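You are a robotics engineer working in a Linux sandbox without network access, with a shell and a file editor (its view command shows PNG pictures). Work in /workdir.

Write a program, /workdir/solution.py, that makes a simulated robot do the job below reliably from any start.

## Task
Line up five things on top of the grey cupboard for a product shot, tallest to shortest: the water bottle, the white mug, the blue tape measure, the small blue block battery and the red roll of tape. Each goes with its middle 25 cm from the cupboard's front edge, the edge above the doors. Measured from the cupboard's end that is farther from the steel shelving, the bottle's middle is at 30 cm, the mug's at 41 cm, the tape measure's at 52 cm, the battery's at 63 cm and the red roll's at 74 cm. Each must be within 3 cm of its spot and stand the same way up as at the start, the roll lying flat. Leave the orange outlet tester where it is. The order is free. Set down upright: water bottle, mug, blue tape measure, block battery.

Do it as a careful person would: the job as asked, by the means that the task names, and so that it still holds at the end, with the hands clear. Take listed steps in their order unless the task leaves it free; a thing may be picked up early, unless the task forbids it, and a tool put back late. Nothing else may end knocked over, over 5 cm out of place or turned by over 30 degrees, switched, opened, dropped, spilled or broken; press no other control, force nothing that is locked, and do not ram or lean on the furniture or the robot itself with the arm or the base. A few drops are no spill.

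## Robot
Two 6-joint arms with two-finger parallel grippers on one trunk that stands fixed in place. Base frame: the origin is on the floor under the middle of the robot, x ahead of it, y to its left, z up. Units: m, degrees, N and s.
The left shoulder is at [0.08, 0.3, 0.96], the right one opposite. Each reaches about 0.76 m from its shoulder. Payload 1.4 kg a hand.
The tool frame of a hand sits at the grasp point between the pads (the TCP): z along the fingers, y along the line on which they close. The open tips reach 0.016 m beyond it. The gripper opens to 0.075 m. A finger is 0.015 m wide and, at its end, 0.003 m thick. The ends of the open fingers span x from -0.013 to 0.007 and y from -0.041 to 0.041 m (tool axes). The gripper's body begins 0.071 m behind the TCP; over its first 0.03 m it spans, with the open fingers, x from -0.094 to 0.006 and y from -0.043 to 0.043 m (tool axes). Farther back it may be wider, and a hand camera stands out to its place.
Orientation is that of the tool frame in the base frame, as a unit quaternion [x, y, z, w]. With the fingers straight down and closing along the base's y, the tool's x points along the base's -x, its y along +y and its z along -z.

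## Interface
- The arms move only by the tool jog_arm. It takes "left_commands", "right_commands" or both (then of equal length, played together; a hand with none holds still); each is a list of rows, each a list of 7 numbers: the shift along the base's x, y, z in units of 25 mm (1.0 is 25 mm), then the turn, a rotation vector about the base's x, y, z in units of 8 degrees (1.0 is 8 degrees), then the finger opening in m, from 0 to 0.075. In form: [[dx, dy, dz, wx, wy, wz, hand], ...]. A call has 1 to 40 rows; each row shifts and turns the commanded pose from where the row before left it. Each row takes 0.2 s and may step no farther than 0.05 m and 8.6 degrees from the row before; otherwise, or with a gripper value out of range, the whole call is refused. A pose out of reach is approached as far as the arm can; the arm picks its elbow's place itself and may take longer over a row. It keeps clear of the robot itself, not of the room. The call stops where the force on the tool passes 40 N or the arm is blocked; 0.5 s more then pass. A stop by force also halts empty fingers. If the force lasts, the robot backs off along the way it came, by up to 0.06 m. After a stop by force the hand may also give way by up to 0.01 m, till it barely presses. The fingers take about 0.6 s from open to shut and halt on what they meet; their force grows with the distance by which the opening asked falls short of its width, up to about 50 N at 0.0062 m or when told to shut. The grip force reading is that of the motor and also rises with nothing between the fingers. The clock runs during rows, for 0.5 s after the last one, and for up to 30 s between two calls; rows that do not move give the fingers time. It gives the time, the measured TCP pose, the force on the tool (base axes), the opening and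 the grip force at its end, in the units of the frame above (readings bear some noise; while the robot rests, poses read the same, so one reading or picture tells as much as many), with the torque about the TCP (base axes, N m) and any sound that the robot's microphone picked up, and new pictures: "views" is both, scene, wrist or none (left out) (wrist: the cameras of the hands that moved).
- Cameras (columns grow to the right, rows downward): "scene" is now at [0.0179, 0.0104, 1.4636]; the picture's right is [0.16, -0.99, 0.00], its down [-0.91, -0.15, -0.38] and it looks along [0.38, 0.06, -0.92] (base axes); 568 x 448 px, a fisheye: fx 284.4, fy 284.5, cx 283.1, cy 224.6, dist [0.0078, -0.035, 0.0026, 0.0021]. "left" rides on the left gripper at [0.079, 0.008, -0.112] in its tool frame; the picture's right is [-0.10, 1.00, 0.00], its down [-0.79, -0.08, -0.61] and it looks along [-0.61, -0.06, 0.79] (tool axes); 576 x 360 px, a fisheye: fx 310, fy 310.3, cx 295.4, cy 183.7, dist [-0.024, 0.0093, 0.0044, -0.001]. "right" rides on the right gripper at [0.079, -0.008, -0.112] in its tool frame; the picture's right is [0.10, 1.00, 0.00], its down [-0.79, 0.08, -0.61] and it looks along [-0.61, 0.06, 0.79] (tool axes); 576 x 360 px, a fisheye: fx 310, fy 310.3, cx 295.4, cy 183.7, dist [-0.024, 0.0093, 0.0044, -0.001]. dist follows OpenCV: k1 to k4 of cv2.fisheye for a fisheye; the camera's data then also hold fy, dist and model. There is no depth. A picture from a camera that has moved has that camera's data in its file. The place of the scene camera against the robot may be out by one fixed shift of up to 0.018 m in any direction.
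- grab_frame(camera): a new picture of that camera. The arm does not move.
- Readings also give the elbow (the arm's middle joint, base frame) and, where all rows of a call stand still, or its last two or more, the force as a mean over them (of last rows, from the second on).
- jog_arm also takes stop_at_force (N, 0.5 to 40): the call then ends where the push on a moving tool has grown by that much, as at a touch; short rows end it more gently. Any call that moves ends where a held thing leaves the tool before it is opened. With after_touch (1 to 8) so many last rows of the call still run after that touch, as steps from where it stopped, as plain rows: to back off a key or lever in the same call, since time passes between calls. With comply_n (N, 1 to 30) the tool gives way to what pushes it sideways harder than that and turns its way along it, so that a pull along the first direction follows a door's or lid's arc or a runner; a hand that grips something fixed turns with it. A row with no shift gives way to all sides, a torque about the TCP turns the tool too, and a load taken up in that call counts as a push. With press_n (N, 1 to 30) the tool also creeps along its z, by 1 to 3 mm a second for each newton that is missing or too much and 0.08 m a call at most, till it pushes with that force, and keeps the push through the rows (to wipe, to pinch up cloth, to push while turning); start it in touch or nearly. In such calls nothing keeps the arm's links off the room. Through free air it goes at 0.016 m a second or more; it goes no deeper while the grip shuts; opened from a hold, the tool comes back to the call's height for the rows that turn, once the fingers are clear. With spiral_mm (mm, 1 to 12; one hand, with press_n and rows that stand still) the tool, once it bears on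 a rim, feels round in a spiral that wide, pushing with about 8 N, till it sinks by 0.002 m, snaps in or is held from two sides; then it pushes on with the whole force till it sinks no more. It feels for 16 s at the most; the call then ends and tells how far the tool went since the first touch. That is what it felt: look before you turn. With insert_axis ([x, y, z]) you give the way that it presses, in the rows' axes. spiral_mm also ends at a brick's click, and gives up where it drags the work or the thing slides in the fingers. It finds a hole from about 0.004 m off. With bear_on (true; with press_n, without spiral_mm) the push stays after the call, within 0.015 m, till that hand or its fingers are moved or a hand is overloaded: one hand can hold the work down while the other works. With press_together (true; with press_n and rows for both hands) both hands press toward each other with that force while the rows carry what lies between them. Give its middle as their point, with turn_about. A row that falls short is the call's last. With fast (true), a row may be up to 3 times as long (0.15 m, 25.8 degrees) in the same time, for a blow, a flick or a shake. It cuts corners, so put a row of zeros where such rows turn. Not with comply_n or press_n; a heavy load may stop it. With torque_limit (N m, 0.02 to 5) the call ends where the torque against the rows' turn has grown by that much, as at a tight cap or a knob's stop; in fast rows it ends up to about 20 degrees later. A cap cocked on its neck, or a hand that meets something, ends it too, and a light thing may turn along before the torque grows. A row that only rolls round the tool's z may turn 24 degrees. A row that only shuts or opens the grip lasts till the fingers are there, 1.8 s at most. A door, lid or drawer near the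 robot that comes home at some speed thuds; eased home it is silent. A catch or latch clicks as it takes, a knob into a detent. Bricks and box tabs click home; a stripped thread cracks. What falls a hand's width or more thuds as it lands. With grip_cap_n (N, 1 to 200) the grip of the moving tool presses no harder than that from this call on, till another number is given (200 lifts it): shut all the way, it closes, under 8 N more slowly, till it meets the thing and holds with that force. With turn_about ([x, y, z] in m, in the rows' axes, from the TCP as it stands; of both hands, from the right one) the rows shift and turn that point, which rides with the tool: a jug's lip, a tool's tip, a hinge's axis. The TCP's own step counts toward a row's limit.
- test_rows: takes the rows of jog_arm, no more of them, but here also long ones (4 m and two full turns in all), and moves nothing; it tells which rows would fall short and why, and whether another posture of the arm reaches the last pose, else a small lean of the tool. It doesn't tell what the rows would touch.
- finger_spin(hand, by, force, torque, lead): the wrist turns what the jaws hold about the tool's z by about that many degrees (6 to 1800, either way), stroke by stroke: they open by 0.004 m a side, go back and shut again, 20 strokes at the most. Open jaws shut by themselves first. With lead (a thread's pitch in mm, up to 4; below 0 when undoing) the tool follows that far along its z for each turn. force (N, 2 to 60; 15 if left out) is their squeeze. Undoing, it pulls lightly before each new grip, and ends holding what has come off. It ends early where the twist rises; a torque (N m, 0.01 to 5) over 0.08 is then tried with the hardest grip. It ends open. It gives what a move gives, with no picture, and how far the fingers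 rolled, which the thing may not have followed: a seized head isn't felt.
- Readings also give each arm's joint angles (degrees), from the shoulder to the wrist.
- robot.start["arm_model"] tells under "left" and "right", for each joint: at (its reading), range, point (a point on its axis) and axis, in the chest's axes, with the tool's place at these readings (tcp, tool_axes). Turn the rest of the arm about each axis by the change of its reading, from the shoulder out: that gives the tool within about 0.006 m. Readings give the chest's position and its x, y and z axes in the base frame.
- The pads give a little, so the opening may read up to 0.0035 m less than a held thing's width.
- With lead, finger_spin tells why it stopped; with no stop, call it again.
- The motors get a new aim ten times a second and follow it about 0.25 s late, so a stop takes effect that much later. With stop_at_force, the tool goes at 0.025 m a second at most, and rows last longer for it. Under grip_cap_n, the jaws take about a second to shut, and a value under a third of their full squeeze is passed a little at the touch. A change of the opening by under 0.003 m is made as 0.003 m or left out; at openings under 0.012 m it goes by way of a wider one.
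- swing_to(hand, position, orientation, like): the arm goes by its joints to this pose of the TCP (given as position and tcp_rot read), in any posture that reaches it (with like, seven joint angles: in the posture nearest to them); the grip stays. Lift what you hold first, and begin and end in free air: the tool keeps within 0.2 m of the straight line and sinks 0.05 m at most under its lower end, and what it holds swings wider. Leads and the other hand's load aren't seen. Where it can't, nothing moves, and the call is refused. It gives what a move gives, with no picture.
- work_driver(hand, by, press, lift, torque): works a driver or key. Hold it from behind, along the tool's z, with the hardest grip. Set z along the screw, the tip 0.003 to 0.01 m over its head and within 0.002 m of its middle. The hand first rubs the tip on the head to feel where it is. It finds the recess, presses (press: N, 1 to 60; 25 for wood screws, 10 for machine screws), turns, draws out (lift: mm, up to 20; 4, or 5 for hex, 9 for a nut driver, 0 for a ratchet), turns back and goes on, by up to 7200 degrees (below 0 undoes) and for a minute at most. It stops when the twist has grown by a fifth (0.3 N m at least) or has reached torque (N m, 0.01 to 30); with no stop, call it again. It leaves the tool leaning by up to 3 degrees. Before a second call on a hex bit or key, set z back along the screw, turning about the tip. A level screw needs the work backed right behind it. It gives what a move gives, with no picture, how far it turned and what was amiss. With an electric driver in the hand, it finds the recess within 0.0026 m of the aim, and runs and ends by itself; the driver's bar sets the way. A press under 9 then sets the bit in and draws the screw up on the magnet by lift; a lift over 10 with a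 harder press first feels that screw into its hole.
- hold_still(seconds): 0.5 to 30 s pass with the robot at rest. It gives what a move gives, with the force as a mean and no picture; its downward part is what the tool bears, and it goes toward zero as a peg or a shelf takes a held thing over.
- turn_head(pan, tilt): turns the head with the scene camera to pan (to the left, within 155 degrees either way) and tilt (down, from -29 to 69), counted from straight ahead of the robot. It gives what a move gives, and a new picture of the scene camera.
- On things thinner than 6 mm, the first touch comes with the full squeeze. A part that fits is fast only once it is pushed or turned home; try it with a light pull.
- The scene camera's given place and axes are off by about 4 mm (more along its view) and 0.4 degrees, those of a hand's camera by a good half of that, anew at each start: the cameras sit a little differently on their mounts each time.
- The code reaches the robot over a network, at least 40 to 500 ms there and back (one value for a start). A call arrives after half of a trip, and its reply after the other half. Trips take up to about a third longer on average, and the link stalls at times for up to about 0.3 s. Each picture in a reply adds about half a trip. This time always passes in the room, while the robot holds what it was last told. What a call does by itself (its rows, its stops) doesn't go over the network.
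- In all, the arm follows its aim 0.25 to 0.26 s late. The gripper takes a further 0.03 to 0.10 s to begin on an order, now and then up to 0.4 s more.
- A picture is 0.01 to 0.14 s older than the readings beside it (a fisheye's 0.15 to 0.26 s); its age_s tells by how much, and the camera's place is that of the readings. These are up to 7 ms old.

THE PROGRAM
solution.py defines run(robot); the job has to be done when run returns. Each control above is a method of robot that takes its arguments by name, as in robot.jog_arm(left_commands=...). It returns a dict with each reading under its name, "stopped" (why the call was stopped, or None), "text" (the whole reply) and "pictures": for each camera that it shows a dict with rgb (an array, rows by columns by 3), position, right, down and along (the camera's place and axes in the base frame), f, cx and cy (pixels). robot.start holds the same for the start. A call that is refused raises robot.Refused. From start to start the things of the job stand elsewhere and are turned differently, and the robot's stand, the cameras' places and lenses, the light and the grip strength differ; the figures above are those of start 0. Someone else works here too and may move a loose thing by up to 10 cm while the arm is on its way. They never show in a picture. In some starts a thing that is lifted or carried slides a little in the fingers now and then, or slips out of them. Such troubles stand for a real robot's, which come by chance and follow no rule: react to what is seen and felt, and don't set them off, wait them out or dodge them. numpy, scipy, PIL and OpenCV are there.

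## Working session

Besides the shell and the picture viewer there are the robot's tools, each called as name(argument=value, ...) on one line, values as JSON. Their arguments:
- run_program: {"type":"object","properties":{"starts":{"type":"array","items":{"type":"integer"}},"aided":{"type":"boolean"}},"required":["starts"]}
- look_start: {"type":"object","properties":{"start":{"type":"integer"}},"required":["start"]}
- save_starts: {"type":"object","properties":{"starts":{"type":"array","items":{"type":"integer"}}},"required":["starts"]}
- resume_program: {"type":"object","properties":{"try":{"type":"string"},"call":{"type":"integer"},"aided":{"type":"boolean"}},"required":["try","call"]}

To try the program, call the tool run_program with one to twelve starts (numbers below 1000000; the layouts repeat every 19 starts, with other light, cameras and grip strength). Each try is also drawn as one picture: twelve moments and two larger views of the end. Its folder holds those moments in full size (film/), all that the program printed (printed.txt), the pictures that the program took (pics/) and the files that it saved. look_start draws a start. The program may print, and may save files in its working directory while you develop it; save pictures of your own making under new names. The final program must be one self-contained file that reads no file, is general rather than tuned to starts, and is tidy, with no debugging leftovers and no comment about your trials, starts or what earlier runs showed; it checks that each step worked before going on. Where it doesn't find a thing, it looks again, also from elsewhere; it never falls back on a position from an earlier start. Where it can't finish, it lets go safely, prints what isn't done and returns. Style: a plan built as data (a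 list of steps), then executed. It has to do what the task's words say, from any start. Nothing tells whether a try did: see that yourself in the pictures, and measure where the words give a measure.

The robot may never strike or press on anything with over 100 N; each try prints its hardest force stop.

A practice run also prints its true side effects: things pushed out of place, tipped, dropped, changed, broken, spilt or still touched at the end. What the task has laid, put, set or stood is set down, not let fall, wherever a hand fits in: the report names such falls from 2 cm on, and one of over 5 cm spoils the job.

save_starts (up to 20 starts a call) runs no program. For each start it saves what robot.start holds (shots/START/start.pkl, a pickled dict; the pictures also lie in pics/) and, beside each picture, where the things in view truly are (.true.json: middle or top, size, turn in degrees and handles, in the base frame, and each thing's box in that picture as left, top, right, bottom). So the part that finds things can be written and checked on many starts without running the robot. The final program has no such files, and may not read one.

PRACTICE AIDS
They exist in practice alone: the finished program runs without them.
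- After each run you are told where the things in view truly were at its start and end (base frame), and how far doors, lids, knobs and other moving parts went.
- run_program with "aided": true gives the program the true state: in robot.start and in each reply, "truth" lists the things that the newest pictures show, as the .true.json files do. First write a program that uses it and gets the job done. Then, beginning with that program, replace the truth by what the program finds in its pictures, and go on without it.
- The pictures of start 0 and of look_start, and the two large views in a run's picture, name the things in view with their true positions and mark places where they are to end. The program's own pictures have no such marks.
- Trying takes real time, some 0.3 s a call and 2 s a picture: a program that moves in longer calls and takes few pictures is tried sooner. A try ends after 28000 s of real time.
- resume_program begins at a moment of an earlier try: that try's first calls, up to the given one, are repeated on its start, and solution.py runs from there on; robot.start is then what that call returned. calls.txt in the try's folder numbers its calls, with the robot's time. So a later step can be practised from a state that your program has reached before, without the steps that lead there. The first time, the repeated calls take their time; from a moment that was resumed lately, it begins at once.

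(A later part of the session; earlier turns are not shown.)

View /workdir/runs/020_start777215/film.png

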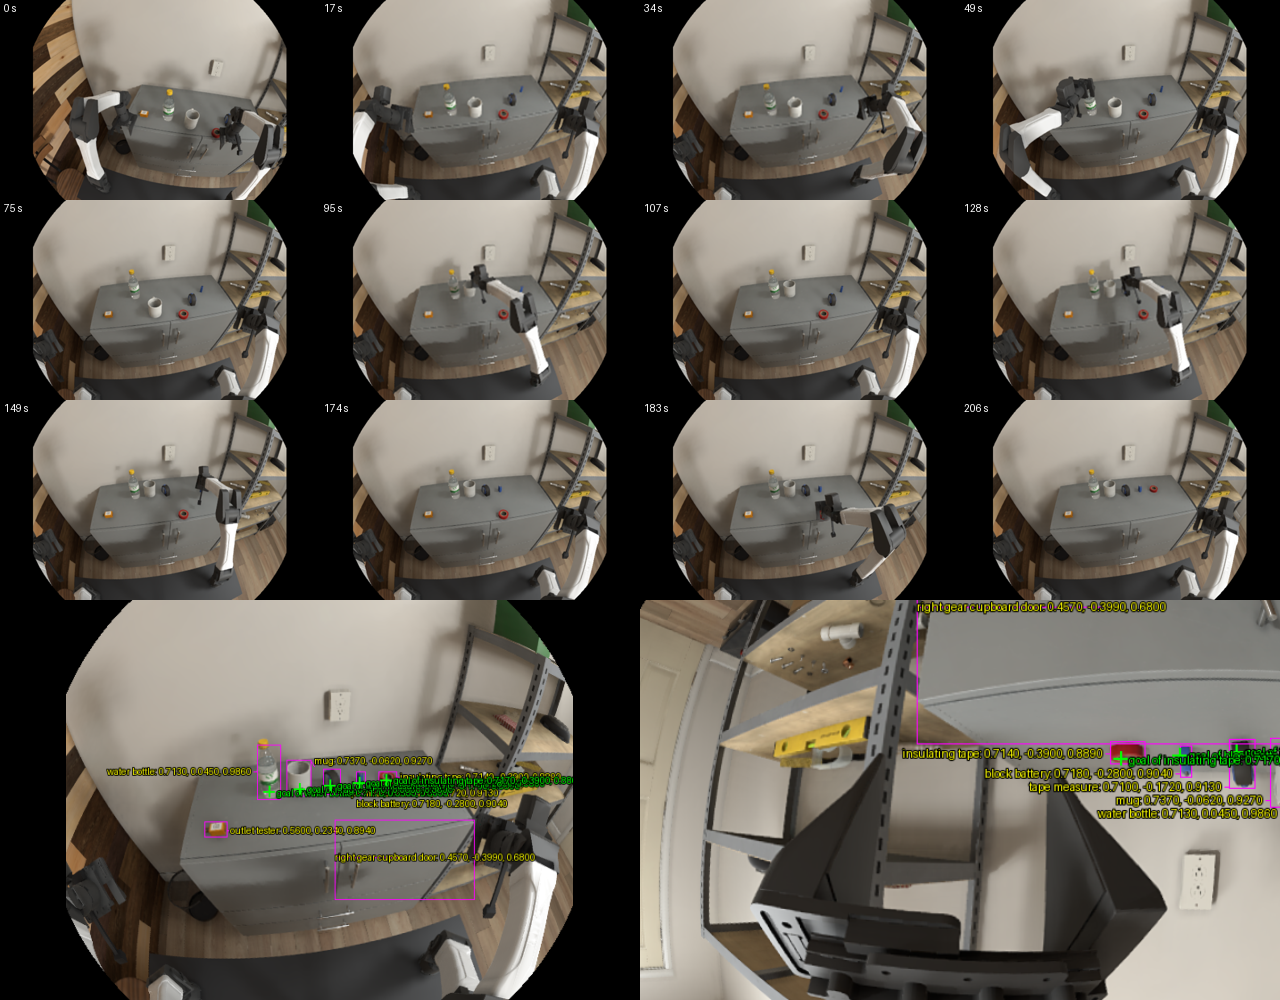

